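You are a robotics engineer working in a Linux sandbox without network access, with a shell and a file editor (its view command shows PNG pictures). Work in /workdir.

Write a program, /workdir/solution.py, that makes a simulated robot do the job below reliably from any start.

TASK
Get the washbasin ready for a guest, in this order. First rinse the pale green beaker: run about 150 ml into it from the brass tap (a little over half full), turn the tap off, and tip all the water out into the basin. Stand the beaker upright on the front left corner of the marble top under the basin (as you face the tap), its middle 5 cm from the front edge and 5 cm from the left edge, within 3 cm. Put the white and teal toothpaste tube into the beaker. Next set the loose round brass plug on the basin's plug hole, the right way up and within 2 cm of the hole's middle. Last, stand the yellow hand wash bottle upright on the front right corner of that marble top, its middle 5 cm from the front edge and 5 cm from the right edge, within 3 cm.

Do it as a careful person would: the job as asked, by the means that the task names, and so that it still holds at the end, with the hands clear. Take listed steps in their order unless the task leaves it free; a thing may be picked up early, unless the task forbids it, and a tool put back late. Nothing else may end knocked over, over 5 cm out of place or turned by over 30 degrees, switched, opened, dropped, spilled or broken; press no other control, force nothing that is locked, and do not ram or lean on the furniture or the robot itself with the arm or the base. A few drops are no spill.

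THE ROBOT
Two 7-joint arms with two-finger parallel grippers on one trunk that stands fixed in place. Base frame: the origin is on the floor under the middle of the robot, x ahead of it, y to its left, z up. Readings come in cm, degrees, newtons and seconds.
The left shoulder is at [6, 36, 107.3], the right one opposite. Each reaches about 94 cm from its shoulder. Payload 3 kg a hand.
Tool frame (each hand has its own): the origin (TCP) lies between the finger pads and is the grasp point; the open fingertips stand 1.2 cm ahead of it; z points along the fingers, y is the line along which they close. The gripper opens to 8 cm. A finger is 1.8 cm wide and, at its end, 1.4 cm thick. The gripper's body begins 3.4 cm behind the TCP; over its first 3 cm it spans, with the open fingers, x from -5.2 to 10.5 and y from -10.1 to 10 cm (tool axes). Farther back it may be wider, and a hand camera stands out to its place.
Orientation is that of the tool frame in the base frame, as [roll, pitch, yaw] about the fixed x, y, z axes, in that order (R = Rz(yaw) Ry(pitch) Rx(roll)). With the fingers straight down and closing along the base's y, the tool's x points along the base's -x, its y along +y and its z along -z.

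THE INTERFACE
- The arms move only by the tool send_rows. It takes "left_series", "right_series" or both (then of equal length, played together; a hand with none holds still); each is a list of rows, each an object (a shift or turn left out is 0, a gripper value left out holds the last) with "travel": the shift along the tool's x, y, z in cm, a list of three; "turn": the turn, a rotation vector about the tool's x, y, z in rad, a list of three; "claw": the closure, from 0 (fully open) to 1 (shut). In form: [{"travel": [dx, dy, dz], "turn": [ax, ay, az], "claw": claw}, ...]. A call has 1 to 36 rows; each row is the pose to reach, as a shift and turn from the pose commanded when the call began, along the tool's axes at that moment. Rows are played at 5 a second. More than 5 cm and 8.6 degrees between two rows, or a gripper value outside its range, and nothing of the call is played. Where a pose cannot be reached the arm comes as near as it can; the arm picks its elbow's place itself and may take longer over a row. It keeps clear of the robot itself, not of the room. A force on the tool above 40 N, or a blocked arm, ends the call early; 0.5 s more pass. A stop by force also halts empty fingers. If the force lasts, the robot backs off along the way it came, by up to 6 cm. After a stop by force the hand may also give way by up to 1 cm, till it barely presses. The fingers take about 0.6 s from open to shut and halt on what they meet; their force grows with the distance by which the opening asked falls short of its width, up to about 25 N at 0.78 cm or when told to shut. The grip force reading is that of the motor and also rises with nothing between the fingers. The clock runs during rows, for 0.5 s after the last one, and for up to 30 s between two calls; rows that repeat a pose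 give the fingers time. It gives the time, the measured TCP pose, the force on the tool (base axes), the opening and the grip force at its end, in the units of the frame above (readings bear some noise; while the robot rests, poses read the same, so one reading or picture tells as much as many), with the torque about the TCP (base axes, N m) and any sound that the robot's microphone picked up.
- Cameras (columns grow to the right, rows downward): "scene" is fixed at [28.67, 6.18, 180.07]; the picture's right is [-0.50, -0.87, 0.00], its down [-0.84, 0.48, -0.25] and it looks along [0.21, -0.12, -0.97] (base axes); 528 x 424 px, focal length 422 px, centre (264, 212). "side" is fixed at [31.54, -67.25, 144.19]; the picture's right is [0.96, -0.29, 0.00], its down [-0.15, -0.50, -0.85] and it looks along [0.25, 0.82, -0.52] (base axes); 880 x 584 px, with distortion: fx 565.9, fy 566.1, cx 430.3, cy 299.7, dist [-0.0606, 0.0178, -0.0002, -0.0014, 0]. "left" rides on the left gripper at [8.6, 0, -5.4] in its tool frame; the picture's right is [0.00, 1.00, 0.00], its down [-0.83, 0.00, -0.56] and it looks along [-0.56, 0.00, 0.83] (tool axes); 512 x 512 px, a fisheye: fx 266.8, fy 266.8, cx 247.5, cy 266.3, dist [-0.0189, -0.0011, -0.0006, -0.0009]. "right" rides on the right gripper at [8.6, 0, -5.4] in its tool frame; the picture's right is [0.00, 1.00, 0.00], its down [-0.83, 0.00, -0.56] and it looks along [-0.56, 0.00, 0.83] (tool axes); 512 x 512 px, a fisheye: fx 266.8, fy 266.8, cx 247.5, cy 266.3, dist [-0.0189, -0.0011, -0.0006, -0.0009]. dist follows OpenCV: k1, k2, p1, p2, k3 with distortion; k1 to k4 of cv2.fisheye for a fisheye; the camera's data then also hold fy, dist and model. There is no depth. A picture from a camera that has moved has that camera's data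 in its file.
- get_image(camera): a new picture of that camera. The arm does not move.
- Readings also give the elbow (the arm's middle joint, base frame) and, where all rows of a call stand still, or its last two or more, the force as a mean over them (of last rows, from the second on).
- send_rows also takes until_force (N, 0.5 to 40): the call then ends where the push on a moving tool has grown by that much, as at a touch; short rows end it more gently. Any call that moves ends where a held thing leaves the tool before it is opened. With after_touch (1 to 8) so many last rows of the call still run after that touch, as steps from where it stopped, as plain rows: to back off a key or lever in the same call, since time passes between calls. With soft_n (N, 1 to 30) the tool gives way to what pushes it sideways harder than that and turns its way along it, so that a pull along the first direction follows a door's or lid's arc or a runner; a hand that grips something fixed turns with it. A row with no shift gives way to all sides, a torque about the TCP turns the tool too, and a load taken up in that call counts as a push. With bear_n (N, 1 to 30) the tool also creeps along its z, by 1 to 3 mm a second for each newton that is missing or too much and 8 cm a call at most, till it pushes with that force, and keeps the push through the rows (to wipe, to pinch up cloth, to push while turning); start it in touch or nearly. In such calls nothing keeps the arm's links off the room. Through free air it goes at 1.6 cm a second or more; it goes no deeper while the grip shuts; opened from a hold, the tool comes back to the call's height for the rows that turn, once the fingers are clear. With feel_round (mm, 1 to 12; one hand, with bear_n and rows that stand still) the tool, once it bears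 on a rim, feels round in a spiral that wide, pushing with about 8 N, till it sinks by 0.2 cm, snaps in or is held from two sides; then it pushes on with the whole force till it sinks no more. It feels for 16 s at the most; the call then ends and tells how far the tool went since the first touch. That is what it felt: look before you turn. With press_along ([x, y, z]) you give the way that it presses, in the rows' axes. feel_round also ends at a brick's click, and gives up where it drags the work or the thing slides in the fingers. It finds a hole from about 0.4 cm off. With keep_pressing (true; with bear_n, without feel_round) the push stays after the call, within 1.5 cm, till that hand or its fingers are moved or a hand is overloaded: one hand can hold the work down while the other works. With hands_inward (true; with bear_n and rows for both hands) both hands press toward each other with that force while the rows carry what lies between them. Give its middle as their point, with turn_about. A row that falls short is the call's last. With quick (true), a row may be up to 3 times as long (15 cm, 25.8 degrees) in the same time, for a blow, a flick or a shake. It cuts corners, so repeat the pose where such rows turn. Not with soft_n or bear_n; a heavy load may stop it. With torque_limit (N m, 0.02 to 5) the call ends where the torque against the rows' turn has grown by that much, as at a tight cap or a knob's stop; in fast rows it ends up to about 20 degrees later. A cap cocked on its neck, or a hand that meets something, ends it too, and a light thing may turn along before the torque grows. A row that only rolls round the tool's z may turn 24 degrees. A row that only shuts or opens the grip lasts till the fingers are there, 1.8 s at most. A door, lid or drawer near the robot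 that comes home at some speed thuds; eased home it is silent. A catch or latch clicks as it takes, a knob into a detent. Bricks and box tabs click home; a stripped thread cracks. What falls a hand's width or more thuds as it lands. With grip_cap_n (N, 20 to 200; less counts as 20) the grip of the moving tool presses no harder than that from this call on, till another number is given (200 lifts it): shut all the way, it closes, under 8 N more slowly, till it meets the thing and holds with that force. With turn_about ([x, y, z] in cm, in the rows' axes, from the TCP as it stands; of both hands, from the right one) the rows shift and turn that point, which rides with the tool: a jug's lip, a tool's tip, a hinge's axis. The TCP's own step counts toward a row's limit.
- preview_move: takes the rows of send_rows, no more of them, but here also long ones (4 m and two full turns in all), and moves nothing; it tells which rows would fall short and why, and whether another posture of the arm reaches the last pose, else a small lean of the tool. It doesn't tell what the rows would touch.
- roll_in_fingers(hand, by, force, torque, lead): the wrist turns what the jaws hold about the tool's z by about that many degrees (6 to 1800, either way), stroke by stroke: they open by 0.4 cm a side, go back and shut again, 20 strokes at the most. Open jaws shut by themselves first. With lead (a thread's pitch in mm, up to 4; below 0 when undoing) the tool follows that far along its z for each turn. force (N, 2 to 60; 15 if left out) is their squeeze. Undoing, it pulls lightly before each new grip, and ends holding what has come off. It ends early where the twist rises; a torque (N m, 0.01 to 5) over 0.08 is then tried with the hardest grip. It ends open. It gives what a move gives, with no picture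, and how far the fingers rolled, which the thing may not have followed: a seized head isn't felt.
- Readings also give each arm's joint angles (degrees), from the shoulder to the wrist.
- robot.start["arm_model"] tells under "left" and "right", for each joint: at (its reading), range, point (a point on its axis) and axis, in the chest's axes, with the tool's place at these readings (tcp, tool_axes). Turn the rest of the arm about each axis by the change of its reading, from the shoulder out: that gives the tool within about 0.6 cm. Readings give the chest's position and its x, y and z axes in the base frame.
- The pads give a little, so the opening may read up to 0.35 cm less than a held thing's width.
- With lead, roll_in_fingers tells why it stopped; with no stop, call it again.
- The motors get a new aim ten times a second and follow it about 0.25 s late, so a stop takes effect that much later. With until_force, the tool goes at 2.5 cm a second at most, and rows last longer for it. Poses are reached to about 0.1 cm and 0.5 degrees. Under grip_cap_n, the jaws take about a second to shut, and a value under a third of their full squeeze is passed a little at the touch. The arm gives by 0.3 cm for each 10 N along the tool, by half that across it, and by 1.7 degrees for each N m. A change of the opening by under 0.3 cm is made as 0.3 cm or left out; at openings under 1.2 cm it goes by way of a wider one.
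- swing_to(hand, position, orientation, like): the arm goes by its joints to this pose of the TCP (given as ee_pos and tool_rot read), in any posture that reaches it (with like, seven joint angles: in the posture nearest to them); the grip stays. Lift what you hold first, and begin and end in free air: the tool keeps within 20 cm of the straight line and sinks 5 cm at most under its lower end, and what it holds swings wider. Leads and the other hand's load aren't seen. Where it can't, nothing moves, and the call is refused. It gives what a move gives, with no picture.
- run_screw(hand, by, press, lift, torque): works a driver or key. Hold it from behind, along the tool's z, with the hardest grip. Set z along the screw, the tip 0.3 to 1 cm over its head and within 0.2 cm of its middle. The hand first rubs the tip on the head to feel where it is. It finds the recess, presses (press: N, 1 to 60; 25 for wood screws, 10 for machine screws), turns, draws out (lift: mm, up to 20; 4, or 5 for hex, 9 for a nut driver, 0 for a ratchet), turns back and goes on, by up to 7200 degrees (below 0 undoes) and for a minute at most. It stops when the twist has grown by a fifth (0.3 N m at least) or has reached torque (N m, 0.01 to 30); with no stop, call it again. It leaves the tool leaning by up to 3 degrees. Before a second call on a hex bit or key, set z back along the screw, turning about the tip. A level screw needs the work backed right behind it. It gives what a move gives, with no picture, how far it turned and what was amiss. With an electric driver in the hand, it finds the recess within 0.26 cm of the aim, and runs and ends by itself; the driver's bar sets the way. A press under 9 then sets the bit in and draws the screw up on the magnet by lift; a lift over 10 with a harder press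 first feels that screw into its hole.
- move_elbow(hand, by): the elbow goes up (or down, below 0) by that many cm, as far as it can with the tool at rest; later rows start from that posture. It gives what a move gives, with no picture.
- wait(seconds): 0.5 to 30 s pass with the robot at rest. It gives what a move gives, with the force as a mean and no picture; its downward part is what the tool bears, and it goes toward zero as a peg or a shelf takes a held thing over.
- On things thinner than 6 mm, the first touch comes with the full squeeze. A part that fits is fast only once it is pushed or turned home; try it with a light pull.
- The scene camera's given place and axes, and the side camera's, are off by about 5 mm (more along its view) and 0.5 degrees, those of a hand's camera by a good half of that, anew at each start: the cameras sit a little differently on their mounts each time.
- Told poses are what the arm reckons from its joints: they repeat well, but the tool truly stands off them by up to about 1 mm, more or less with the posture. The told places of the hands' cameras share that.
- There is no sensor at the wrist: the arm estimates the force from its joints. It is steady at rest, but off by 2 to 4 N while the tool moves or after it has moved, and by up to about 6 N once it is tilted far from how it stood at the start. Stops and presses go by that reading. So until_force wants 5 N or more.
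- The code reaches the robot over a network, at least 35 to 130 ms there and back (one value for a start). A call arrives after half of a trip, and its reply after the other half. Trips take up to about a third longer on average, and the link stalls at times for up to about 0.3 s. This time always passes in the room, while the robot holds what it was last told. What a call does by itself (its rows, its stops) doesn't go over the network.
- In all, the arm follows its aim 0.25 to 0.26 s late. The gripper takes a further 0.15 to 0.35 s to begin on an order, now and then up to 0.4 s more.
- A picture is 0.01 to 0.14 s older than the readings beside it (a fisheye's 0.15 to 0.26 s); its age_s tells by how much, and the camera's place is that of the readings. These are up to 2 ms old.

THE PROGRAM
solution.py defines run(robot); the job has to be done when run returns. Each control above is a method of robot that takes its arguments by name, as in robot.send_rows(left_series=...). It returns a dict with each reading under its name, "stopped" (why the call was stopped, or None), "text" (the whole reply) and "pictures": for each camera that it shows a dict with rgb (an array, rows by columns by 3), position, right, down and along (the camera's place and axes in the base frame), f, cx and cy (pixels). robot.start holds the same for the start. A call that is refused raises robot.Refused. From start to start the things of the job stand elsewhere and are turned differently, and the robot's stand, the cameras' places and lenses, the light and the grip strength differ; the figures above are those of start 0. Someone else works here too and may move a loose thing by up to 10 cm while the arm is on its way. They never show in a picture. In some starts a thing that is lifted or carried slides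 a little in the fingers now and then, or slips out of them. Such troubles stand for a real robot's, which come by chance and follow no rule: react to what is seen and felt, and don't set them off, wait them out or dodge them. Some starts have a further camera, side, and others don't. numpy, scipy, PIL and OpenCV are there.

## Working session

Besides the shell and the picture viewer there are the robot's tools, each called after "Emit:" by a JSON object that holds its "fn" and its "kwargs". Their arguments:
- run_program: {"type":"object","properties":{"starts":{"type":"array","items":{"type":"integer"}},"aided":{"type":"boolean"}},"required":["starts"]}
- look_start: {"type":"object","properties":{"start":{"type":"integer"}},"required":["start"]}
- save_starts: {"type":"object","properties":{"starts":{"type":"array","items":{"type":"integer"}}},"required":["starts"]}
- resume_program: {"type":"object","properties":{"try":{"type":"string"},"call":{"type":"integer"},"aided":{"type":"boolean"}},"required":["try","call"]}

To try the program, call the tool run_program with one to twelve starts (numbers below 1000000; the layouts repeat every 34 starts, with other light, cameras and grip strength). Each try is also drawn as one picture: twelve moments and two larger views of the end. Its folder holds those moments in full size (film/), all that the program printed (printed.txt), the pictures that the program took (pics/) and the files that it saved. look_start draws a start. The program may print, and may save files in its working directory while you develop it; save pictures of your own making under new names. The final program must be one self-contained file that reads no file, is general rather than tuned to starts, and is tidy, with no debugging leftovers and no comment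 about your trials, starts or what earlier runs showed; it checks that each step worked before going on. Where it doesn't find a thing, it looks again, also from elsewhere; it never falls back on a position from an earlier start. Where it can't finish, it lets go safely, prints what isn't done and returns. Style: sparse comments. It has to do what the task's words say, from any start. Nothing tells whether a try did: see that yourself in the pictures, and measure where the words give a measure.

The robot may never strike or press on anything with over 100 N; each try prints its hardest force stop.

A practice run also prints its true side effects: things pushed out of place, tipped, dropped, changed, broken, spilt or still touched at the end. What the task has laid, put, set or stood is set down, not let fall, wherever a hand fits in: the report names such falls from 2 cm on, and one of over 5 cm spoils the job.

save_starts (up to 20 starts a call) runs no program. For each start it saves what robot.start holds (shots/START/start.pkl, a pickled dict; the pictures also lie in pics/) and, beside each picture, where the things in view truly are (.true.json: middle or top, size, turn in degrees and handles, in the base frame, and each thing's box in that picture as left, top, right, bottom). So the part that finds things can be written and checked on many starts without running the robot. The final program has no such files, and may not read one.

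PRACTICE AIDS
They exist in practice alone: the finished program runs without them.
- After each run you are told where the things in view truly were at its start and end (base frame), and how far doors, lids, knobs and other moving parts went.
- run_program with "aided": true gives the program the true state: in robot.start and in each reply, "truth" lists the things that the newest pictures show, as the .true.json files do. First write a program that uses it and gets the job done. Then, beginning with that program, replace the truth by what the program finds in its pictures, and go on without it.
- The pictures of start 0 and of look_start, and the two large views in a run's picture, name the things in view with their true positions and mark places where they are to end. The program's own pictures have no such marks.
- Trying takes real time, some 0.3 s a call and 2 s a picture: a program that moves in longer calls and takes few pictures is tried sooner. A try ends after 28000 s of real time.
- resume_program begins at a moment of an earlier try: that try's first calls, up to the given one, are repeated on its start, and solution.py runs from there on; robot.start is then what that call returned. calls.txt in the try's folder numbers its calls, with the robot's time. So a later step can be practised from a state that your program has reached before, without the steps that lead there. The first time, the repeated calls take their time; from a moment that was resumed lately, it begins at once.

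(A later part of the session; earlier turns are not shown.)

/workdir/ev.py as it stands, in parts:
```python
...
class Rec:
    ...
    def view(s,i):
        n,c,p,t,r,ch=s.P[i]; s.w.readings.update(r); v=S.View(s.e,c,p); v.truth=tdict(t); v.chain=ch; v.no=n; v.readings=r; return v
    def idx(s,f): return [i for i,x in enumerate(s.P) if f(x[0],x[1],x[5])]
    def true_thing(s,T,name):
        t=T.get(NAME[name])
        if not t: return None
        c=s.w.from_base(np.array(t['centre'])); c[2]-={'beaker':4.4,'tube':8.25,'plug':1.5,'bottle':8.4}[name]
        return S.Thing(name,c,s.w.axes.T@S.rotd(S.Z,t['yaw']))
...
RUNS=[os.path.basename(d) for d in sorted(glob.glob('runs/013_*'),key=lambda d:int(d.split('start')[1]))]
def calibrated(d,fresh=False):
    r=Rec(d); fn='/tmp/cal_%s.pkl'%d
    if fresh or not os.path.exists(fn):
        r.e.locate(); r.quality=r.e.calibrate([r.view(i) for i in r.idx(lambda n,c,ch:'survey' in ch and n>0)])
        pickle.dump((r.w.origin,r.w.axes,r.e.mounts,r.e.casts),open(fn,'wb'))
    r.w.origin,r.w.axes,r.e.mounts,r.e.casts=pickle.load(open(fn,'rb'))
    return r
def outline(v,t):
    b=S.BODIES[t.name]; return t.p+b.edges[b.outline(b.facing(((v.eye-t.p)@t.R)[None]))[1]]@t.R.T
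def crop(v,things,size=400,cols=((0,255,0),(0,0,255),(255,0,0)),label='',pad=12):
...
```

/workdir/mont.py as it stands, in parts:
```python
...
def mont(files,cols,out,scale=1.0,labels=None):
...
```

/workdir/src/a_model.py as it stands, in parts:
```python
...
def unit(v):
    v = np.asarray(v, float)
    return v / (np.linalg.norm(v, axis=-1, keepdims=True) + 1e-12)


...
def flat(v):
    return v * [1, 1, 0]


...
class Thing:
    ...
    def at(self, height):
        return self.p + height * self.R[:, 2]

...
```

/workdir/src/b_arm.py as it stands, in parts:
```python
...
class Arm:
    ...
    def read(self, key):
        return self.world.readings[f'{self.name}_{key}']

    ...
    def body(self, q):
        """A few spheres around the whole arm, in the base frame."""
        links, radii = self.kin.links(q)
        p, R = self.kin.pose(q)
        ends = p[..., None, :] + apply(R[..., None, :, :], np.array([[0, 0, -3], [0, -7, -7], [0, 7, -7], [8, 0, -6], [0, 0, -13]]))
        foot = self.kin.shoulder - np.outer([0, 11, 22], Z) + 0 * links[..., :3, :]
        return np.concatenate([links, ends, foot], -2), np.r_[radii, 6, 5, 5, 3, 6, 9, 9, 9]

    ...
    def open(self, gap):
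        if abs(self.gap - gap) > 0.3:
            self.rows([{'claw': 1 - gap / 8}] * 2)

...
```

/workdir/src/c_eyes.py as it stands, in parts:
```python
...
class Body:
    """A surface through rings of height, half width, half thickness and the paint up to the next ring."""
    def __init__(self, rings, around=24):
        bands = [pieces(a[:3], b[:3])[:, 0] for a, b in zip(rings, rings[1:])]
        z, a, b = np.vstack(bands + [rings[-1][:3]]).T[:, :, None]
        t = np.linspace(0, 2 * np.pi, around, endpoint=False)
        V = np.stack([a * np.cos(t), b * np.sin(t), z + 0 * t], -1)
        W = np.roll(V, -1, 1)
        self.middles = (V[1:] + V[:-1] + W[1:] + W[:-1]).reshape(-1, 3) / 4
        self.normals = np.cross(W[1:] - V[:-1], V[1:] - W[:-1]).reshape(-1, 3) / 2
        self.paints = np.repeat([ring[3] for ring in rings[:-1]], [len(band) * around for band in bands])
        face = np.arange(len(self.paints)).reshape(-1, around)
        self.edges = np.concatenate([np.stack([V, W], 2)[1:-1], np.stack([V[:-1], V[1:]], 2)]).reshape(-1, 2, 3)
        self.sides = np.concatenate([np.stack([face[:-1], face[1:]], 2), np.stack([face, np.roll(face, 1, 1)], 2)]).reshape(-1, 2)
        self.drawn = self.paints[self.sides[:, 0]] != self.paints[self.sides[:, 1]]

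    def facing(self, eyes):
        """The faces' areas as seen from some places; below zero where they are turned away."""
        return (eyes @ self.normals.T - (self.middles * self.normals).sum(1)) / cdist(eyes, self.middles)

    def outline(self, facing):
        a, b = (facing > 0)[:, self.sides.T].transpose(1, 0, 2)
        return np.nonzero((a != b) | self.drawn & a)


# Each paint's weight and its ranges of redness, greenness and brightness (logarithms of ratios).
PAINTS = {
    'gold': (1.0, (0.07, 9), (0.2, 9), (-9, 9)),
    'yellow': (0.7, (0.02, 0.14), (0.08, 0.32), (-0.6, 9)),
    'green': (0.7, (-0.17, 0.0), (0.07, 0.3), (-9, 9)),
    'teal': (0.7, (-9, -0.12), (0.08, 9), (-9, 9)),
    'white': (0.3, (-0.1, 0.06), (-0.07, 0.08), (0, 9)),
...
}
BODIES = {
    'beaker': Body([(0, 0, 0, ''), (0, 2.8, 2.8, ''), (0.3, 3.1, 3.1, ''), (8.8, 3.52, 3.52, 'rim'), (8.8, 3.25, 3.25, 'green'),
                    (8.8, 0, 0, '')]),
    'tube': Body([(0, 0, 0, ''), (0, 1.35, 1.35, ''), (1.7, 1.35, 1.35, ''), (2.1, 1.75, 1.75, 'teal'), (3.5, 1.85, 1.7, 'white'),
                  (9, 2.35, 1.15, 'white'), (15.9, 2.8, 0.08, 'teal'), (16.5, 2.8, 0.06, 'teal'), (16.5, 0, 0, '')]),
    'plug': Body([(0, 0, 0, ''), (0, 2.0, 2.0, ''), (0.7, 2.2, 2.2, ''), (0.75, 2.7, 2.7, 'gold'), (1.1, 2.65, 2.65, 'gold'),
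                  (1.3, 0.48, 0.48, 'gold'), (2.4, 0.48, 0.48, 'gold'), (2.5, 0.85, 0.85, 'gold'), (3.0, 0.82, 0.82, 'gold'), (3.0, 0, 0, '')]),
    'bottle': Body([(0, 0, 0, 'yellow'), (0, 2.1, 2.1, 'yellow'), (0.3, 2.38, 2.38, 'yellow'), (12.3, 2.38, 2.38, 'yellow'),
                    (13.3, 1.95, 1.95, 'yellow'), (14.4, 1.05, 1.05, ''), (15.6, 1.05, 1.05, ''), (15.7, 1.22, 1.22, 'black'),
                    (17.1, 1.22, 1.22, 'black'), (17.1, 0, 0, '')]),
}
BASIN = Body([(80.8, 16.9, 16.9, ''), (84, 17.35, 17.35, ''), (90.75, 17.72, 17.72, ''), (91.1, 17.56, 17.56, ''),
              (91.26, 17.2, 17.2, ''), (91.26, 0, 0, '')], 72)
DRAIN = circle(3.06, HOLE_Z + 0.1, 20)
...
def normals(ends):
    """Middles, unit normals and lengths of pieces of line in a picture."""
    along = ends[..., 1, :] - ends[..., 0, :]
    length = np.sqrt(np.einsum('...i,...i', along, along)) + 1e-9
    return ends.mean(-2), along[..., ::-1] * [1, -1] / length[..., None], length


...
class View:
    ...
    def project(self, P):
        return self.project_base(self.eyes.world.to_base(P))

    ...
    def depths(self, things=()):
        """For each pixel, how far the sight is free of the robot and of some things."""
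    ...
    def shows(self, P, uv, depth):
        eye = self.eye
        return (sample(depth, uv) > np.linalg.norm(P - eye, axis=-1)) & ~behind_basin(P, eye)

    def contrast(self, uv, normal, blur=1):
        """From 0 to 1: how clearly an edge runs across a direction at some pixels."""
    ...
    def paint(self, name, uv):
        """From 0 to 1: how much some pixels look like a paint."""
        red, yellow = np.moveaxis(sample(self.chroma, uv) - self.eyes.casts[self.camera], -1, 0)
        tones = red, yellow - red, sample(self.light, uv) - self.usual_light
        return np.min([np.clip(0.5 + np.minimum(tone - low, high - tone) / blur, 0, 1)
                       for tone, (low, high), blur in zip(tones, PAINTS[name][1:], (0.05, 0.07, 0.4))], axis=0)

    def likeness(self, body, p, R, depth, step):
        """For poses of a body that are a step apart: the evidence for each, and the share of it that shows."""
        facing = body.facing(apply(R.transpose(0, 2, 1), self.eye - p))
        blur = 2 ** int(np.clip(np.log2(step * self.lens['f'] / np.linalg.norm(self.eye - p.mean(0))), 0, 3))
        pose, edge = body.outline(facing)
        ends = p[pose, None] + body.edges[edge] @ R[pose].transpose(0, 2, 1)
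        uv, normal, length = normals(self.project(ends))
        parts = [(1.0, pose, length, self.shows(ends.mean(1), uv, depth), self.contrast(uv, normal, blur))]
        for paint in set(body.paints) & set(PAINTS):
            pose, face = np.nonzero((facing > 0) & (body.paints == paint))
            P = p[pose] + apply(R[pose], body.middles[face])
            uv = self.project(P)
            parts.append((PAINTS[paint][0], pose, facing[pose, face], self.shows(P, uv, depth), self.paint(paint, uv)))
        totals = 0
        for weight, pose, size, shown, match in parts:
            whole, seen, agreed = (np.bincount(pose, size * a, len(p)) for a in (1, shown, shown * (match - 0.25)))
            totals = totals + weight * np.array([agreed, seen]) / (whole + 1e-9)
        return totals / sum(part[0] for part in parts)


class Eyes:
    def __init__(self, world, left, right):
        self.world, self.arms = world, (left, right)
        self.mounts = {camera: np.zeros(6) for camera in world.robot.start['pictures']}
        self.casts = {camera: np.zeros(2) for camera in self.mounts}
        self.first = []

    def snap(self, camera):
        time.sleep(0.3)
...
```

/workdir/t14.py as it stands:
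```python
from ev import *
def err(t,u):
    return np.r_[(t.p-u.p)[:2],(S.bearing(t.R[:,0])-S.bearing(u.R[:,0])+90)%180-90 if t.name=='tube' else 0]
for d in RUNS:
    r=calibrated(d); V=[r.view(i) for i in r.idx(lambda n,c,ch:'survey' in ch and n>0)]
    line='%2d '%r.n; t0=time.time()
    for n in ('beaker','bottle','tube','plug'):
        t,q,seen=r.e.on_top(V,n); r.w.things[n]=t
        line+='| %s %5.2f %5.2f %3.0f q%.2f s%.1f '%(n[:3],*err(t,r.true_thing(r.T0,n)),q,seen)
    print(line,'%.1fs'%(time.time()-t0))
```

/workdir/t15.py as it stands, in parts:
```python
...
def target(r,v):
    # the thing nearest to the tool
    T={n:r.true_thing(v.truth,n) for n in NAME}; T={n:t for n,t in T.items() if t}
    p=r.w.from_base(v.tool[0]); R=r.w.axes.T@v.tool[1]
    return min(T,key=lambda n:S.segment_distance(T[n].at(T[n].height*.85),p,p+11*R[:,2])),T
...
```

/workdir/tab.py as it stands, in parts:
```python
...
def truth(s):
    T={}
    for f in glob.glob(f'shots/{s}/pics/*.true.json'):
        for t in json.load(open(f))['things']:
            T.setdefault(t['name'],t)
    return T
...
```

View /workdir/v/a.png

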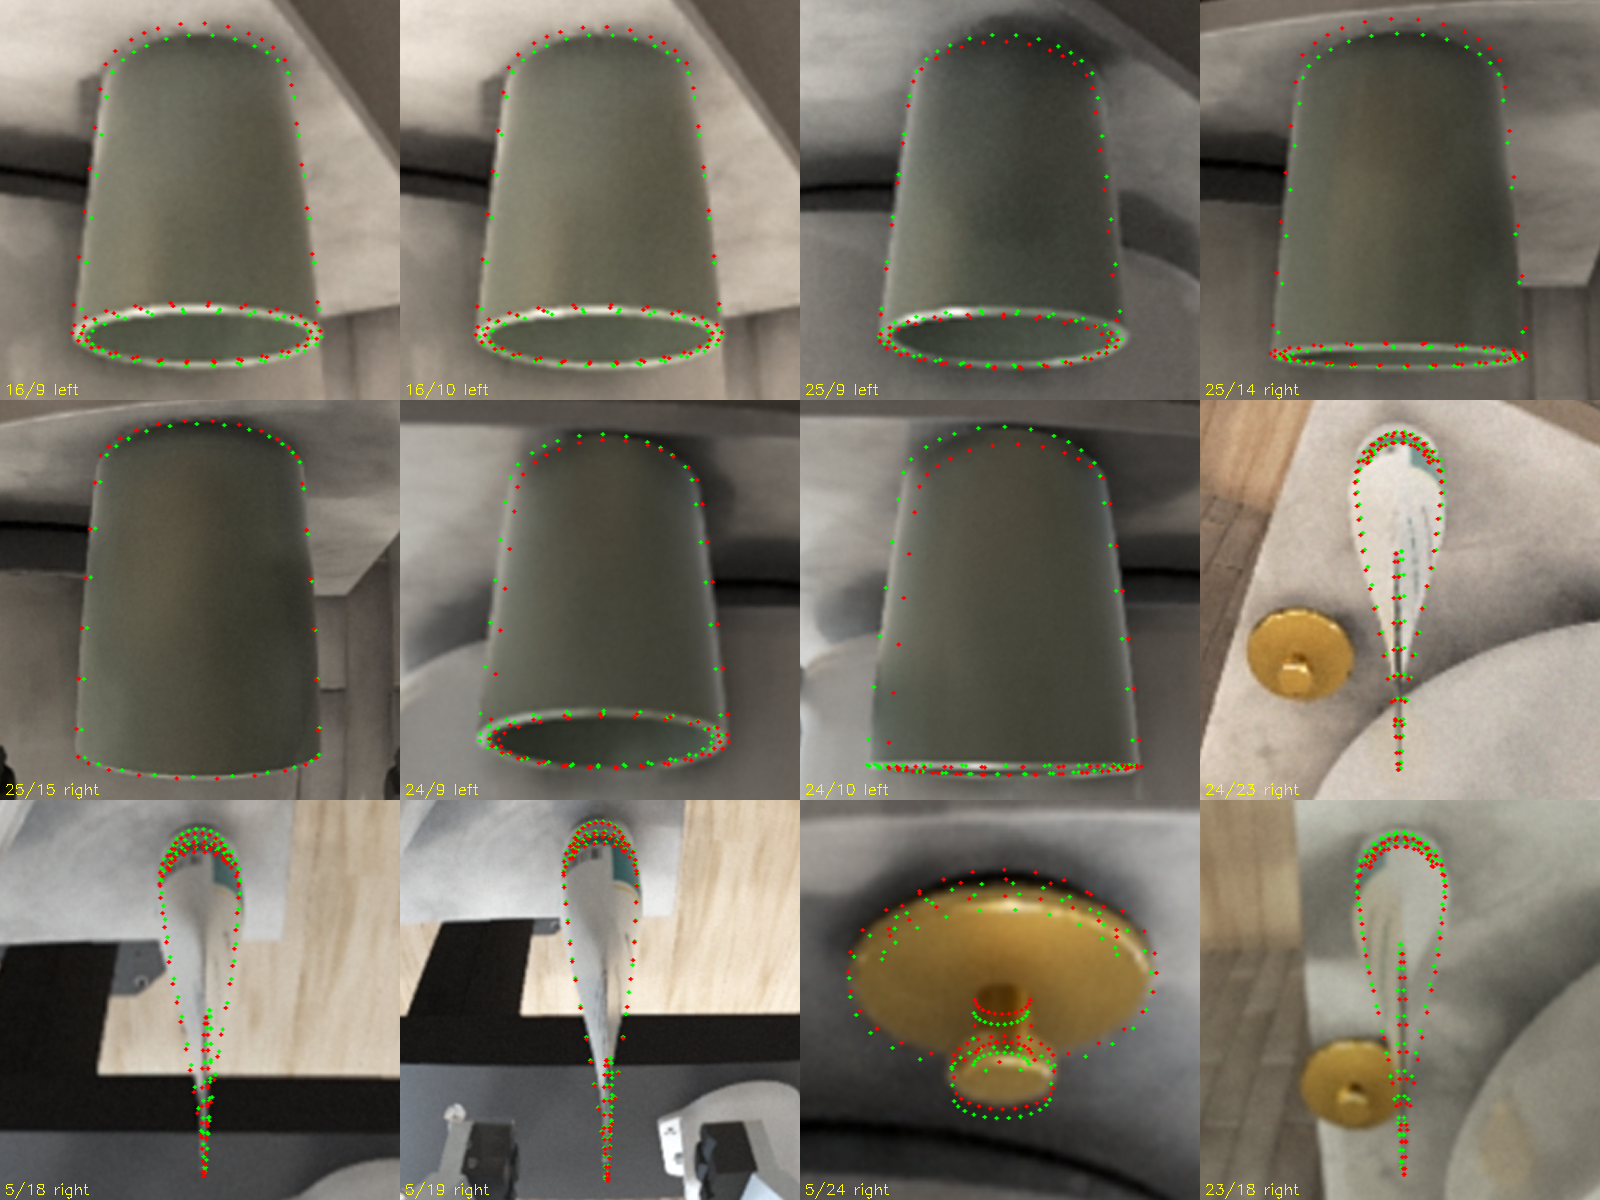

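```bash
cd /workdir && cat > t17.py <<'EOF'
from t15 import *
# mean contrast across each ring's outline as its radius / height is varied, at the survey's poses
data={n:[] for n in NAME}
for d in RUNS:
    r=calibrated(d); ids=r.idx(lambda n,c,ch:'survey' in ch and c in('left','right') or 'confirm' in ch)
    for i in ids:
        v=r.view(i); T={n:r.true_thing(v.truth,n) for n in NAME}; T={n:t for n,t in T.items() if t}
        for n,t in T.items():
            if v.truth[NAME[n]]['tilt']>0 or np.linalg.norm(v.eye-t.at(t.height/2))>33 or n=='tube' and t.p[2]>76.9: continue
            t.p=t.p+[.05,0,0]
            b=S.BODIES[n]; e=b.outline(b.facing(((v.eye-t.p)@t.R)[None]))[1]; L=b.edges[e]; P=t.p+L@t.R.T
            uv,nm,ln=S.normals(v.project(P)); ok=v.shows(P.mean(1),uv,v.depths([x for m,x in T.items() if m!=n]))
            st=np.arange(-.5,.51,.05); rad=S.unit(S.flat(L.mean(1)))@t.R.T
            C=np.stack([v.contrast(v.project(P.mean(1)[:,None]+st[:,None]*dd[:,None]),nm[:,None]) for dd in (rad,0*rad+S.Z)],1)
            J=np.stack([np.abs(((v.project(P.mean(1)+.01*dd)-uv)*nm).sum(1)) for dd in (rad,0*rad+S.Z)],1)
            for k in np.nonzero(ok)[0]: data[n].append((L[k].mean(0),abs(L[k][0,2]-L[k][1,2])<1e-6 and abs(np.hypot(*L[k][0,:2])-np.hypot(*L[k][1,:2]))<.3,C[k],J[k]))
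st=np.arange(-.5,.51,.05)
for n,rows in data.items():
    G={}
    for m,ring,C,J in rows: G.setdefault((round(m[2],1) if ring else round(m[2]/2)*2,bool(ring),round(np.hypot(*m[:2]),1) if ring and n!='tube' else 0),[]).append((C,J))
    for k in sorted(G):
        if len(G[k])<25: continue
        C=np.array([c for c,j in G[k]]); J=np.array([j for c,j in G[k]]); s=''
        for a,nm in ((0,'r'),(1,'z')):
            w=J[:,a]>1.2*J[:,1-a]
            if w.sum()>10: m=C[w,a].mean(0); s+='  d%s %+.2f (%.2f at 0: %.2f, n%d)'%(nm,st[m.argmax()],m.max(),m[10],w.sum())
        print(n,'ring' if k[1] else 'side','z',k[0],'r',k[2],s)
EOF
python3 t17.py
```

```text
beaker ring z 0.0 r 2.8 
beaker ring z 0.3 r 3.1   dr +0.10 (0.38 at 0: 0.30, n392)
beaker side z 2 r 0   dr +0.10 (0.47 at 0: 0.37, n196)
beaker side z 4 r 0   dr +0.10 (0.48 at 0: 0.39, n98)
beaker side z 6 r 0   dr +0.10 (0.42 at 0: 0.35, n196)
beaker side z 8 r 0   dr -0.30 (0.43 at 0: 0.33, n98)
beaker ring z 8.8 r 3.2   dr +0.05 (0.51 at 0: 0.48, n867)  dz -0.15 (0.55 at 0: 0.48, n255)
beaker ring z 8.8 r 3.5   dr -0.20 (0.51 at 0: 0.36, n868)  dz -0.15 (0.51 at 0: 0.38, n278)
tube side z 0 r 0   dr +0.45 (0.34 at 0: 0.12, n68)
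tube ring z 0.0 r 0   dr +0.35 (0.35 at 0: 0.27, n362)
tube ring z 1.7 r 0   dr +0.20 (0.45 at 0: 0.38, n362)
tube side z 2 r 0   dr +0.10 (0.35 at 0: 0.30, n136)
tube ring z 2.1 r 0   dr -0.10 (0.49 at 0: 0.45, n385)
tube ring z 3.5 r 0   dr +0.15 (0.47 at 0: 0.39, n409)
tube side z 4 r 0   dr +0.20 (0.36 at 0: 0.20, n68)
tube side z 6 r 0   dr +0.25 (0.34 at 0: 0.16, n136)
tube side z 8 r 0   dr +0.20 (0.28 at 0: 0.19, n69)
tube ring z 9.0 r 0   dr +0.10 (0.32 at 0: 0.24, n52)
tube side z 10 r 0   dr +0.05 (0.32 at 0: 0.31, n80)
tube side z 12 r 0   dr -0.10 (0.36 at 0: 0.30, n156)
tube side z 14 r 0   dr -0.40 (0.29 at 0: 0.20, n150)
tube ring z 15.9 r 0   dr -0.45 (0.36 at 0: 0.19, n95)  dz +0.25 (0.32 at 0: 0.19, n29)
tube side z 16 r 0   dr -0.30 (0.36 at 0: 0.35, n527)  dz +0.10 (0.40 at 0: 0.39, n162)
tube ring z 16.5 r 0   dr -0.50 (0.25 at 0: 0.14, n26)  dz -0.45 (0.28 at 0: 0.13, n82)
plug side z 0 r 0   dr -0.05 (0.33 at 0: 0.32, n216)
plug ring z 0.0 r 2.0   dr +0.05 (0.37 at 0: 0.36, n249)  dz -0.05 (0.63 at 0: 0.60, n65)
plug ring z 0.7 r 2.2   dr +0.35 (0.52 at 0: 0.19, n236)  dz -0.20 (0.65 at 0: 0.26, n77)
plug ring z 0.8 r 2.7   dr -0.10 (0.54 at 0: 0.52, n509)  dz +0.05 (0.67 at 0: 0.56, n62)
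plug ring z 1.1 r 2.6   dr -0.05 (0.55 at 0: 0.53, n307)  dz -0.05 (0.43 at 0: 0.42, n235)
plug ring z 1.3 r 0.5   dr -0.05 (0.15 at 0: 0.15, n354)  dz +0.50 (0.17 at 0: 0.04, n193)
plug side z 2 r 0   dr +0.05 (0.23 at 0: 0.23, n216)
plug ring z 2.4 r 0.5   dr +0.25 (0.25 at 0: 0.16, n315)  dz +0.50 (0.31 at 0: 0.15, n192)
plug ring z 2.5 r 0.8   dr -0.05 (0.25 at 0: 0.24, n357)  dz -0.05 (0.30 at 0: 0.24, n186)
plug ring z 3.0 r 0.8   dr -0.10 (0.28 at 0: 0.26, n282)  dz -0.05 (0.59 at 0: 0.55, n242)
bottle side z 0 r 0   dr -0.05 (0.51 at 0: 0.50, n89)
bottle ring z 0.0 r 2.1   dz +0.20 (0.52 at 0: 0.45, n162)
bottle ring z 0.3 r 2.4   dr -0.05 (0.49 at 0: 0.48, n299)
bottle side z 2 r 0   dr -0.05 (0.48 at 0: 0.47, n91)
bottle side z 4 r 0   dr -0.05 (0.48 at 0: 0.48, n181)
bottle side z 6 r 0   dr -0.00 (0.44 at 0: 0.44, n91)
bottle side z 8 r 0   dr -0.05 (0.43 at 0: 0.41, n181)
bottle side z 10 r 0   dr -0.05 (0.49 at 0: 0.45, n88)
bottle side z 12 r 0   dr -0.10 (0.49 at 0: 0.44, n164)
bottle ring z 12.3 r 2.4   dr -0.10 (0.48 at 0: 0.35, n115)
bottle ring z 13.3 r 1.9   dr -0.10 (0.30 at 0: 0.24, n119)
bottle side z 14 r 0   dr -0.30 (0.26 at 0: 0.20, n142)
bottle ring z 14.4 r 1.0   dr -0.00 (0.09 at 0: 0.09, n437)  dz +0.10 (0.11 at 0: 0.08, n118)
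bottle ring z 15.6 r 1.0   dr +0.10 (0.52 at 0: 0.34, n214)  dz -0.05 (0.54 at 0: 0.53, n65)
bottle ring z 15.7 r 1.2   dr -0.00 (0.51 at 0: 0.51, n219)  dz -0.00 (0.44 at 0: 0.44, n151)
bottle side z 16 r 0   dr -0.00 (0.39 at 0: 0.39, n150)  dz -0.00 (0.38 at 0: 0.38, n24)
bottle ring z 17.1 r 1.2   dr -0.10 (0.45 at 0: 0.30, n153)  dz -0.10 (0.57 at 0: 0.39, n207)
```

```bash
cd /workdir && python3 - <<'EOF'
s=open('src/c_eyes.py').read()
a=s.index("BODIES = {"); b=s.index("BASIN = Body")
s=s[:a]+'''BODIES = {
    'beaker': Body([(0, 0, 0, 'sage'), (0, 2.9, 2.9, 'sage'), (0.3, 3.2, 3.2, 'sage'), (8.73, 3.6, 3.6, 'rim'),
                    (8.73, 3.3, 3.3, 'green'), (8.73, 0, 0, '')]),
    'tube': Body([(0, 0, 0, ''), (0, 1.55, 1.55, ''), (1.8, 1.5, 1.5, ''), (2.1, 1.78, 1.78, 'teal'), (3.5, 1.85, 1.85, 'white'),
                  (6, 2.05, 1.7, 'white'), (9, 2.35, 1.25, 'white'), (14, 2.7, 0.25, 'white'), (15.9, 2.8, 0.06, 'teal'),
                  (16.5, 2.8, 0.05, 'teal'), (16.5, 0, 0, '')]),
    'plug': Body([(0, 0, 0, ''), (0, 2.05, 2.05, ''), (0.7, 2.2, 2.2, ''), (0.78, 2.63, 2.63, 'gold'), (1.08, 2.6, 2.6, 'gold'),
                  (1.3, 0.5, 0.5, 'gold'), (2.4, 0.5, 0.5, 'gold'), (2.45, 0.82, 0.82, 'gold'), (2.95, 0.78, 0.78, 'gold'), (2.95, 0, 0, '')]),
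    'bottle': Body([(0, 0, 0, 'yellow'), (0, 2.0, 2.0, 'yellow'), (0.35, 2.34, 2.34, 'yellow'), (12, 2.33, 2.33, 'yellow'),
                    (13.2, 1.9, 1.9, 'yellow'), (14.3, 1.0, 1.0, 'yellow'), (15.6, 1.0, 1.0, ''), (15.7, 1.22, 1.22, 'black'),
                    (17, 1.2, 1.2, 'black'), (17, 0, 0, '')]),
}
'''+s[b:]
s=s.replace("""    'teal': (0.7,""","""    'sage': (0.4, (-0.12, 0.05), (0.04, 0.22), (-9, 9)),
    'teal': (0.7,""")
s=s.replace("""        self.drawn = self.paints[self.sides[:, 0]] != self.paints[self.sides[:, 1]]
""","""        a, b = self.sides.T
        self.convex = ((self.middles[b] - self.middles[a]) * self.normals[a]).sum(1) < 1e-9
        self.drawn = self.paints[a] != self.paints[b]
""")
s=s.replace("return np.nonzero((a != b) | self.drawn & a)","return np.nonzero((a != b) & self.convex | a & b & self.drawn)")
s=s.replace("""        parts = [(1.0, pose, length, self.shows""","""        parts = [(1.0, pose, length / np.bincount(pose, length)[pose], self.shows""")
s=s.replace("""            parts.append((PAINTS[paint][0], pose, facing[pose, face], self.shows(P, uv, depth), self.paint(paint, uv)))
        totals = 0
        for weight, pose, size, shown, match in parts:
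            whole, seen, agreed = (np.bincount(pose, size * a, len(p)) for a in (1, shown, shown * (match - 0.25)))
            totals = totals + weight * np.array([agreed, seen]) / (whole + 1e-9)
        return totals / sum(part[0] for part in parts)
""","""            size, least = facing[pose, face], np.linalg.norm(body.normals[body.paints == paint], axis=1).sum() / 5
            share = size / np.maximum(np.bincount(pose, size), least)[pose]
            parts.append((PAINTS[paint][0], pose, share, self.shows(P, uv, depth), self.paint(paint, uv)))
        totals = [[weight * np.bincount(pose, share * shown * value, len(p)) for value in (match - 0.25, 1)]
                  for weight, pose, share, shown, match in parts]
        return np.sum(totals, axis=0) / sum(part[0] for part in parts)
""")
open('src/c_eyes.py','w').write(s)
EOF
(python3 t15.py 0 > /tmp/a0 2>&1 & python3 t15.py 1 > /tmp/a1 2>&1; wait); cat /tmp/a0 /tmp/a1
```

```text
4 18 tube pick [ 6.24 31.47 25.47] q0.23 s0.30 | false q0.21 s0.31 [-9.83 12.49 76.6 ]
7 18 tube pick [ 6.29 31.34 28.84] q0.23 s0.30 | false q0.21 s0.32 [-10.16  11.91  76.6 ]
23 18 tube pick [ 6.64 31.52 26.84] q0.21 s0.35 | false q0.21 s0.35 [-9.88 12.18 76.6 ]
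23 19 tube pick [ 25.89   8.03 -27.03] q0.48 s0.10 | false q0.48 s0.10 [  9.54 -11.17  76.6 ]
25 9 beaker pick [ 0.47 -0.5   0.  ] q0.50 s1.00 | false q0.34 s0.14 [-10.17  18.17  76.6 ]
25 10 beaker pick [ 0.2  -0.42  0.  ] q0.41 s0.73 | false q0.28 s0.10 [-11.77 -17.7   76.6 ]
25 23 tube pick [0.09 0.07 0.43] q0.18 s0.66 | false q0.33 s0.13 [-12.31  13.25  76.6 ]
31 18 tube pick [ 0.15 -0.06  0.13] q0.22 s0.71 | false q0.15 s0.53 [-13.7  -21.17  76.6 ]
beaker 22 err yaw q seen ev | fq fs fev
 [[0.02 0.   0.37 0.56 0.29 0.06 0.05 0.01]
 [0.11 0.   0.52 0.9  0.46 0.3  0.12 0.04]
 [0.69 0.   0.54 1.   0.53 0.53 0.31 0.05]] 
 survey false max [0.25 0.26 0.05]
tube 10 err yaw q seen ev | fq fs fev
 [[ 0.12  0.13  0.18  0.1   0.05  0.15  0.1   0.04]
 [ 0.19  1.92  0.23  0.67  0.14  0.33  0.18  0.06]
 [32.21 28.84  0.48  0.72  0.18  0.48  0.53  0.08]] 
 survey false max [0.3  2.97 0.07]
plug 16 err yaw q seen ev | fq fs fev
 [[0.01 0.   0.4  1.   0.4  0.11 0.24 0.05]
 [0.08 0.   0.52 1.   0.52 0.17 0.57 0.1 ]
 [0.22 0.   0.54 1.   0.54 0.26 0.88 0.2 ]] 
 survey false max [0.34 0.58 0.1 ]
bottle 15 err yaw q seen ev | fq fs fev
 [[0.03 0.   0.44 0.56 0.29 0.   0.   0.  ]
 [0.08 0.   0.49 0.9  0.41 0.18 0.28 0.02]
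 [0.19 0.   0.54 0.96 0.52 0.47 0.85 0.15]] 
 survey false max [0.26 0.22 0.06]
5 19 tube pick [ -1.51  22.78 -43.37] q0.50 s0.03 | false q0.58 s0.03 [-18.06   2.92  76.6 ]
9 19 tube pick [-6.12 27.27 37.08] q0.13 s0.06 | false q0.06 s0.13 [-20.92   1.32  76.6 ]
24 9 beaker pick [ 0.29 -0.7   0.  ] q0.51 s1.00 | false q0.47 s0.09 [18.21 -0.87 76.6 ]
24 23 tube pick [33.53 26.83 25.2 ] q0.61 s0.08 | false q0.61 s0.08 [16.45  7.49 76.6 ]
28 18 tube pick [ 4.24 32.47 29.36] q0.29 s0.14 | false q0.29 s0.14 [-12.38  13.11  76.6 ]
28 19 tube pick [28.97  4.36 51.11] q0.28 s0.13 | false q0.30 s0.14 [  9.41 -15.18  76.6 ]
33 18 tube pick [ 6.81 30.84  5.18] q0.21 s0.31 | false q0.37 s0.13 [16.46  8.   76.6 ]
33 19 tube pick [28.53 10.42 41.28] q0.44 s0.10 | false q0.44 s0.10 [11.98 -9.09 76.6 ]
33 30 bottle pick [ 0.37 -0.02  0.  ] q0.47 s1.00 | false q0.43 s0.08 [ 13.7  -18.64  76.6 ]
beaker 21 err yaw q seen ev | fq fs fev
 [[0.03 0.   0.38 0.56 0.28 0.09 0.   0.  ]
 [0.11 0.   0.5  0.9  0.45 0.34 0.09 0.03]
 [0.76 0.   0.53 1.   0.51 0.5  0.17 0.05]] 
 survey false max [0.24 0.41 0.09]
tube 12 err yaw q seen ev | fq fs fev
 [[ 0.1   0.47  0.13  0.03  0.01  0.06  0.03  0.01]
 [25.39 15.19  0.26  0.23  0.06  0.31  0.13  0.04]
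 [42.95 51.11  0.61  0.73  0.18  0.64  0.4   0.06]] 
 survey false max [0.24 2.61 0.12]
plug 12 err yaw q seen ev | fq fs fev
 [[0.08 0.   0.46 1.   0.46 0.11 0.25 0.05]
 [0.13 0.   0.5  1.   0.5  0.16 0.58 0.09]
 [0.34 0.   0.53 1.   0.53 0.22 0.83 0.13]] 
 survey false max [0.53 0.29 0.11]
bottle 18 err yaw q seen ev | fq fs fev
 [[0.01 0.   0.41 0.53 0.28 0.   0.   0.  ]
 [0.1  0.   0.47 0.91 0.42 0.19 0.13 0.03]
 [0.37 0.   0.55 1.   0.5  0.43 0.73 0.14]] 
 survey false max [0.3  0.18 0.04]
```

```bash
cd /workdir && cat > t18.py <<'EOF'
from t15 import *
out=[]
for n in (4,7,16,23,28,33):
    r=calibrated('013_start%d'%n)
    for i in r.idx(lambda n,c,ch:('survey' in ch and c!='left' and n>0) or 'confirm' in ch):
        v=r.view(i); u=r.true_thing(v.truth,'tube')
        if not u or 'confirm' in v.chain and target(r,v)[0]!='tube' or v.camera=='side': continue
        if len([1 for x in out if x[0]==n])<6: out.append((n,crop(v,[u],260,cols=(),label='%d/%d %s'%(n,i,v.camera),pad=8)))
mont([x[1] for x in out],6,'v/a.png')
EOF
python3 t18.py
```

```text
(no output)
```

View /workdir/v/a.png

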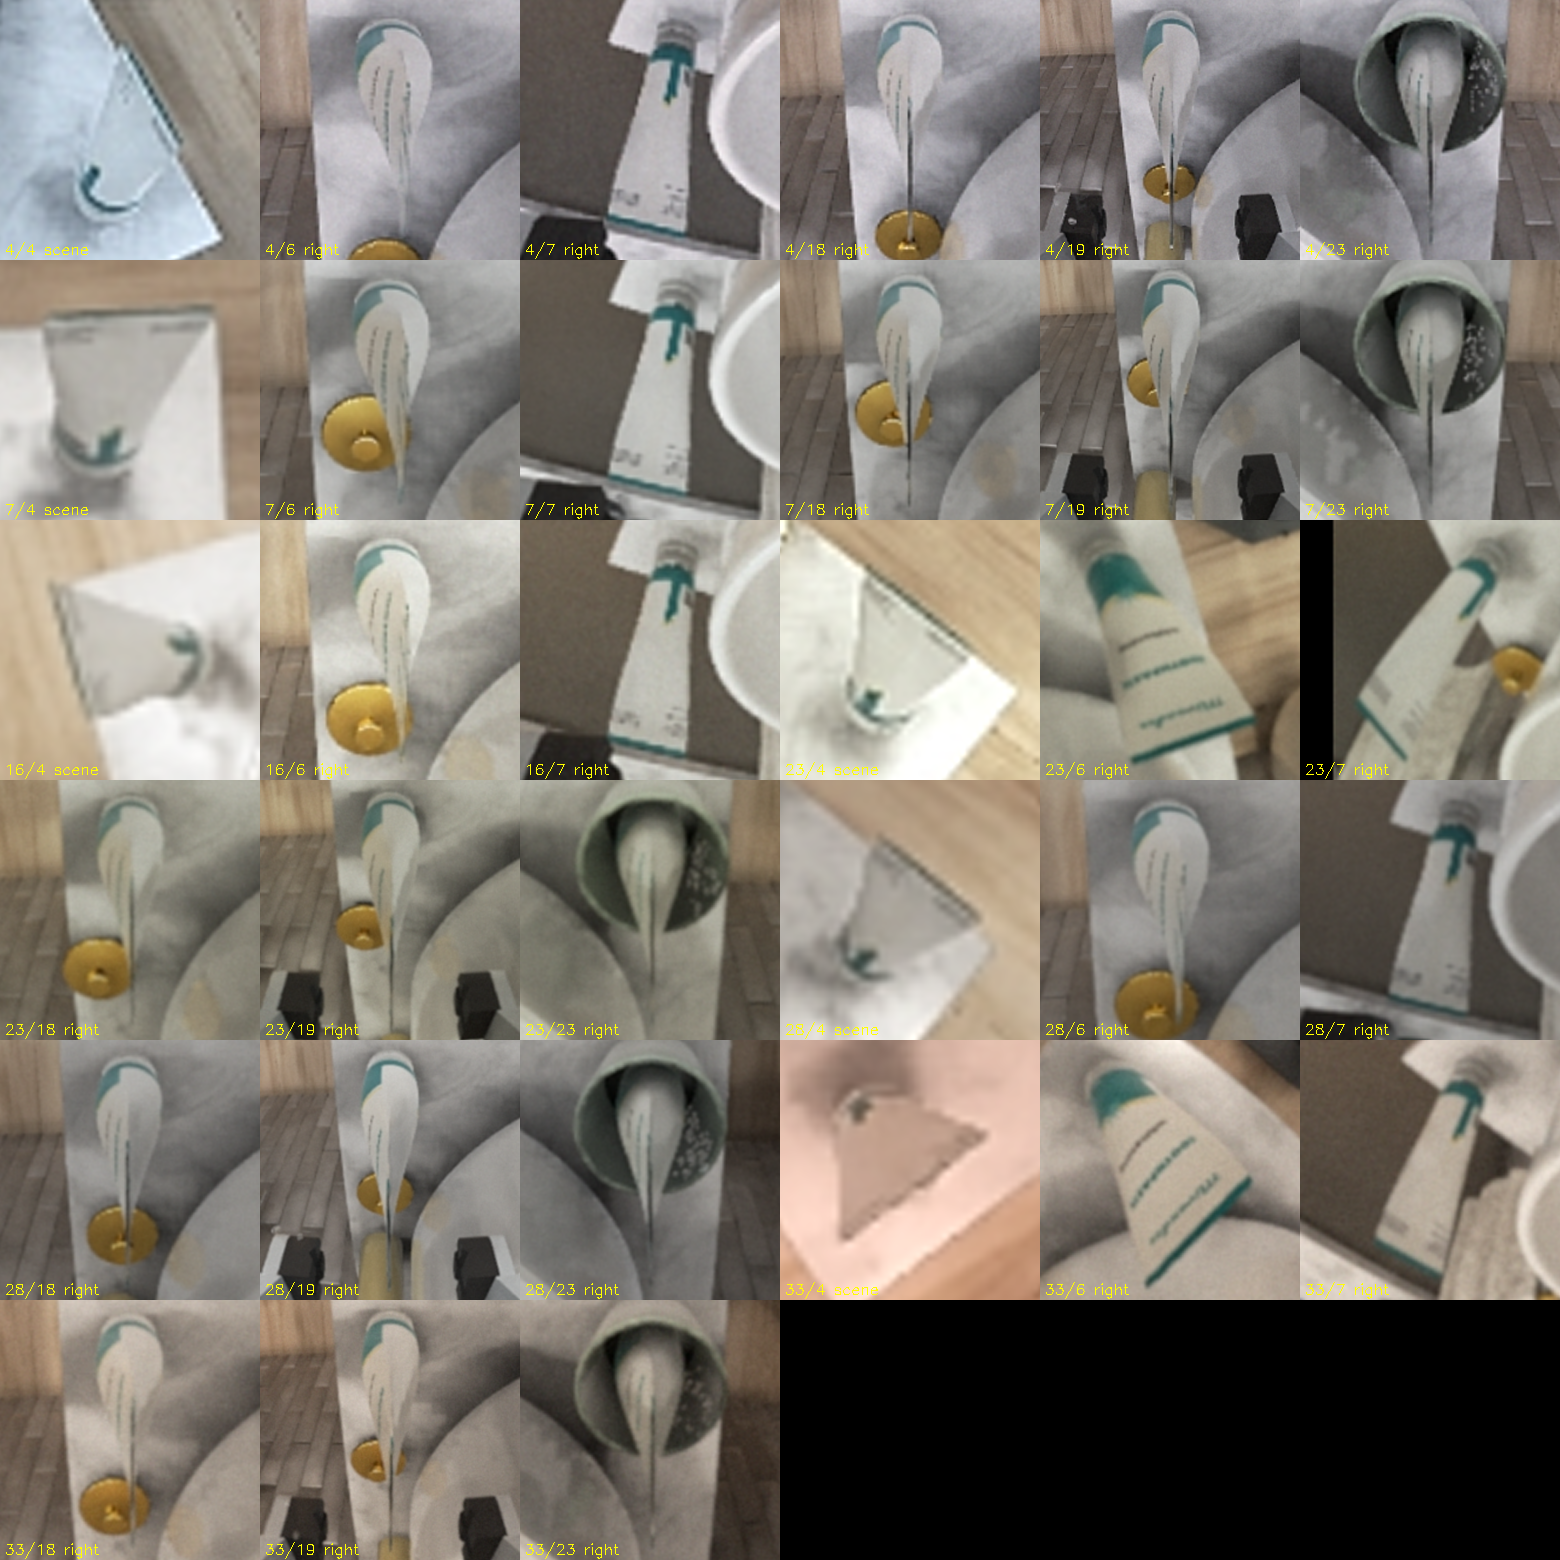

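```bash
cd /workdir && python3 - <<'EOF'
s=open('src/c_eyes.py').read()
a=s.index("# Each paint's weight"); b=s.index("BASIN = Body")
s=s[:a]+'''# Each paint's weight, the share of its area that shows it, and its ranges of redness, greenness and brightness.
PAINTS = {
    'gold': (1.0, 1.0, (0.07, 9), (0.2, 9), (-9, 9)),
    'yellow': (0.7, 0.9, (0.02, 0.14), (0.08, 0.32), (-0.6, 9)),
    'green': (0.7, 0.9, (-0.17, 0.0), (0.07, 0.3), (-9, 9)),
    'sage': (0.4, 0.7, (-0.12, 0.05), (0.04, 0.22), (-9, 9)),
    'teal': (0.8, 0.3, (-9, -0.12), (0.08, 9), (-9, 9)),
    'white': (0.2, 0.9, (-0.1, 0.07), (-0.07, 0.08), (-0.25, 9)),
    'black': (0.5, 1.0, (-9, 9), (-0.2, 0.12), (-9, -0.55)),
}
BODIES = {
    'beaker': Body([(0, 0, 0, 'sage'), (0, 2.9, 2.9, 'sage'), (0.3, 3.2, 3.2, 'sage'), (8.73, 3.58, 3.58, ''),
                    (8.73, 3.3, 3.3, 'green'), (8.73, 0, 0, '')]),
    'tube': Body([(0, 0, 0, ''), (0, 1.55, 1.55, ''), (1.8, 1.5, 1.5, ''), (2.1, 1.78, 1.78, 'teal'), (3.3, 1.85, 1.85, 'teal'),
                  (4.5, 1.95, 1.8, 'white'), (6, 2.05, 1.7, 'white'), (9, 2.35, 1.25, 'white'), (14, 2.7, 0.25, 'white'),
                  (15.9, 2.8, 0.06, ''), (16.5, 2.8, 0.05, ''), (16.5, 0, 0, '')]),
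    'plug': Body([(0, 0, 0, ''), (0, 2.05, 2.05, ''), (0.7, 2.2, 2.2, ''), (0.78, 2.63, 2.63, 'gold'), (1.08, 2.6, 2.6, 'gold'),
                  (1.3, 0.5, 0.5, 'gold'), (2.4, 0.5, 0.5, 'gold'), (2.45, 0.82, 0.82, 'gold'), (2.95, 0.78, 0.78, 'gold'),
                  (2.95, 0, 0, '')]),
    'bottle': Body([(0, 0, 0, 'yellow'), (0, 2.0, 2.0, 'yellow'), (0.35, 2.34, 2.34, 'yellow'), (12, 2.33, 2.33, 'yellow'),
                    (13.2, 1.9, 1.9, 'yellow'), (14.3, 1.0, 1.0, 'yellow'), (15.7, 1.0, 1.0, 'black'), (15.7, 1.22, 1.22, 'black'),
                    (17, 1.2, 1.2, 'black'), (17, 0, 0, '')]),
}
'''+s[b:]
s=s.replace("self.drawn = self.paints[a] != self.paints[b]","self.drawn = (self.paints[a] == '') != (self.paints[b] == '')")
s=s.replace("zip(tones, PAINTS[name][1:],","zip(tones, PAINTS[name][2:],")
s=s.replace("parts = [(1.0, pose, length /","parts = [(1.0, 1.0, pose, length /")
s=s.replace("parts.append((PAINTS[paint][0], pose,","parts.append((*PAINTS[paint][:2], pose,")
a=s.index("        totals = [[weight"); b=s.index("class Eyes")
s=s[:a]+'''        totals = 0
        for weight, cover, pose, share, shown, match in parts:
            seen, agreed = (np.bincount(pose, share * shown * value, len(p)) for value in (1, match / cover))
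            totals += weight * np.array([np.minimum(agreed, seen) - 0.25 * seen, seen])
        return totals / sum(part[0] for part in parts)


'''+s[b:]
open('src/c_eyes.py','w').write(s)
EOF
(python3 t15.py 0 > /tmp/a0 2>&1 & python3 t15.py 1 > /tmp/a1 2>&1; wait); cat /tmp/a0 /tmp/a1; python3 t14.py
```

```text
4 19 tube pick [ 1.41 -1.47 -1.13] q0.28 s0.73 | false q0.23 s0.15 [ 12.78 -14.89  76.6 ]
23 18 tube pick [0.4  0.01 1.89] q0.26 s0.65 | false q0.24 s0.16 [-12.48  13.29  76.6 ]
25 9 beaker pick [ 0.47 -0.51  0.  ] q0.51 s1.00 | false q0.35 s0.14 [-10.16  18.18  76.6 ]
31 18 tube pick [ 1.57 -1.88  0.72] q0.31 s0.77 | false q0.27 s0.52 [-14.2  -21.14  76.6 ]
31 19 tube pick [ 0.75 -0.13 -4.89] q0.31 s0.77 | false q0.29 s0.47 [-13.48 -20.61  76.6 ]
beaker 22 err yaw q seen ev | fq fs fev
 [[0.01 0.   0.4  0.56 0.3  0.12 0.05 0.02]
 [0.13 0.   0.53 0.9  0.48 0.27 0.12 0.03]
 [0.69 0.   0.56 1.   0.56 0.53 0.31 0.06]] 
 survey false max [0.24 0.38 0.05]
tube 10 err yaw q seen ev | fq fs fev
 [[0.08 0.04 0.26 0.64 0.17 0.08 0.04 0.03]
 [0.25 0.92 0.31 0.69 0.21 0.26 0.32 0.05]
 [2.45 4.89 0.35 0.77 0.24 0.75 0.64 0.14]] 
 survey false max [0.18 2.02 0.09]
plug 16 err yaw q seen ev | fq fs fev
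 [[0.01 0.   0.4  1.   0.4  0.11 0.24 0.05]
 [0.08 0.   0.52 1.   0.52 0.17 0.57 0.1 ]
 [0.22 0.   0.54 1.   0.54 0.26 0.88 0.2 ]] 
 survey false max [0.34 0.58 0.1 ]
bottle 15 err yaw q seen ev | fq fs fev
 [[0.01 0.   0.46 0.57 0.3  0.   0.   0.  ]
 [0.07 0.   0.51 0.9  0.43 0.17 0.26 0.02]
 [0.19 0.   0.57 0.96 0.55 0.47 0.85 0.15]] 
 survey false max [0.27 0.23 0.06]
9 18 tube pick [ -0.58   0.01 -89.91] q0.30 s0.81 | false q0.12 s0.31 [ -2.22 -21.19  76.6 ]
9 19 tube pick [-1.52 -0.2   6.06] q0.32 s0.81 | false q0.20 s0.08 [-22.7    5.06  76.6 ]
24 9 beaker pick [ 0.29 -0.67  0.  ] q0.53 s1.00 | false q0.37 s0.17 [-6.44 18.65 76.6 ]
33 18 tube pick [  0.48  -0.25 -75.65] q0.20 s0.71 | false q0.07 s0.54 [-20.05 -16.7   76.6 ]
33 30 bottle pick [ 0.37 -0.03  0.  ] q0.49 s1.00 | false q0.43 s0.08 [ 13.71 -18.64  76.6 ]
beaker 21 err yaw q seen ev | fq fs fev
 [[0.04 0.   0.41 0.55 0.29 0.09 0.04 0.01]
 [0.1  0.   0.52 0.9  0.47 0.33 0.09 0.03]
 [0.73 0.   0.55 1.   0.53 0.57 0.17 0.06]] 
 survey false max [0.28 0.38 0.09]
tube 12 err yaw q seen ev | fq fs fev
 [[ 0.1   0.48  0.2   0.65  0.14  0.07  0.08  0.02]
 [ 0.18  1.06  0.33  0.72  0.24  0.2   0.33  0.05]
 [ 1.54 89.91  0.37  0.81  0.28  0.27  0.54  0.12]] 
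 survey false max [0.2  1.35 0.15]
plug 12 err yaw q seen ev | fq fs fev
 [[0.08 0.   0.46 1.   0.46 0.11 0.25 0.05]
 [0.13 0.   0.5  1.   0.5  0.16 0.58 0.09]
 [0.34 0.   0.53 1.   0.53 0.22 0.83 0.13]] 
 survey false max [0.53 0.29 0.11]
bottle 18 err yaw q seen ev | fq fs fev
 [[0.03 0.   0.43 0.52 0.28 0.   0.   0.  ]
 [0.11 0.   0.5  0.91 0.44 0.19 0.13 0.02]
 [0.37 0.   0.56 1.   0.53 0.43 0.73 0.16]] 
 survey false max [0.32 0.18 0.04]
 4 | bea  0.09 -0.01   0 q0.44 s2.9 | bot  0.11  0.01   0 q0.39 s3.5 | tub  0.04  0.11  -2 q0.35 s3.5 | plu  0.06 -0.09   0 q0.43 s2.4  5.1s
 5 | bea  0.06  0.12   0 q0.45 s3.8 | bot  0.08  0.04   0 q0.42 s3.2 | tub  0.06  0.05   2 q0.40 s3.7 | plu  0.02  0.09   0 q0.41 s3.9  5.2s
 7 | bea -0.04  0.06   0 q0.39 s2.8 | bot  0.09 -0.04   0 q0.43 s2.6 | tub  0.12  0.06  -0 q0.37 s2.6 | plu  0.10 -0.10   0 q0.30 s1.6  5.2s
 9 | bea  0.12 -0.18   0 q0.45 s3.3 | bot  0.07 -0.09   0 q0.49 s3.4 | tub  0.07 -0.03   1 q0.40 s2.9 | plu  0.02 -0.11   0 q0.40 s2.7  5.0s
16 | bea -0.06  0.06   0 q0.37 s3.1 | bot  0.11  0.07   0 q0.46 s3.6 | tub  0.15  0.06  -0 q0.34 s3.5 | plu  0.02 -0.04   0 q0.31 s2.5  5.0s
18 | bea -0.02 -0.11   0 q0.42 s2.7 | bot -0.03  0.05   0 q0.48 s3.7 | tub -0.07  0.01   0 q0.29 s2.6 | plu  0.14 -0.02   0 q0.28 s3.0  5.0s
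23 | bea  0.09 -0.07   0 q0.40 s3.3 | bot  0.05 -0.06   0 q0.48 s3.4 | tub  0.07 -0.04   1 q0.35 s3.9 | plu  0.13  0.02   0 q0.37 s3.9  5.2s
24 | bea  0.01 -0.18   0 q0.42 s3.5 | bot -0.05 -0.09   0 q0.47 s3.3 | tub -0.05 -0.24  -1 q0.35 s2.9 | plu -0.10 -0.08   0 q0.50 s1.9  5.4s
25 | bea  0.11  0.03   0 q0.44 s3.0 | bot  0.09  0.04   0 q0.46 s3.2 | tub  0.12  0.05   0 q0.38 s3.2 | plu  0.15  0.08   0 q0.47 s3.9  5.2s
28 | bea  0.15  0.02   0 q0.40 s3.3 | bot  0.17 -0.03   0 q0.38 s3.4 | tub  0.20 -0.04   2 q0.33 s3.3 | plu  0.22 -0.03   0 q0.43 s2.4  5.1s
31 | bea -0.11 -0.11   0 q0.45 s3.0 | bot -0.01  0.01   0 q0.46 s3.7 | tub  0.10 -0.05  -0 q0.39 s3.6 | plu  0.06 -0.07   0 q0.25 s3.5  5.1s
33 | bea  0.09  0.06   0 q0.42 s3.1 | bot  0.03 -0.04   0 q0.45 s3.4 | tub  0.13  0.13  -1 q0.38 s3.5 | plu  0.09  0.02   0 q0.44 s3.0  5.1s
```

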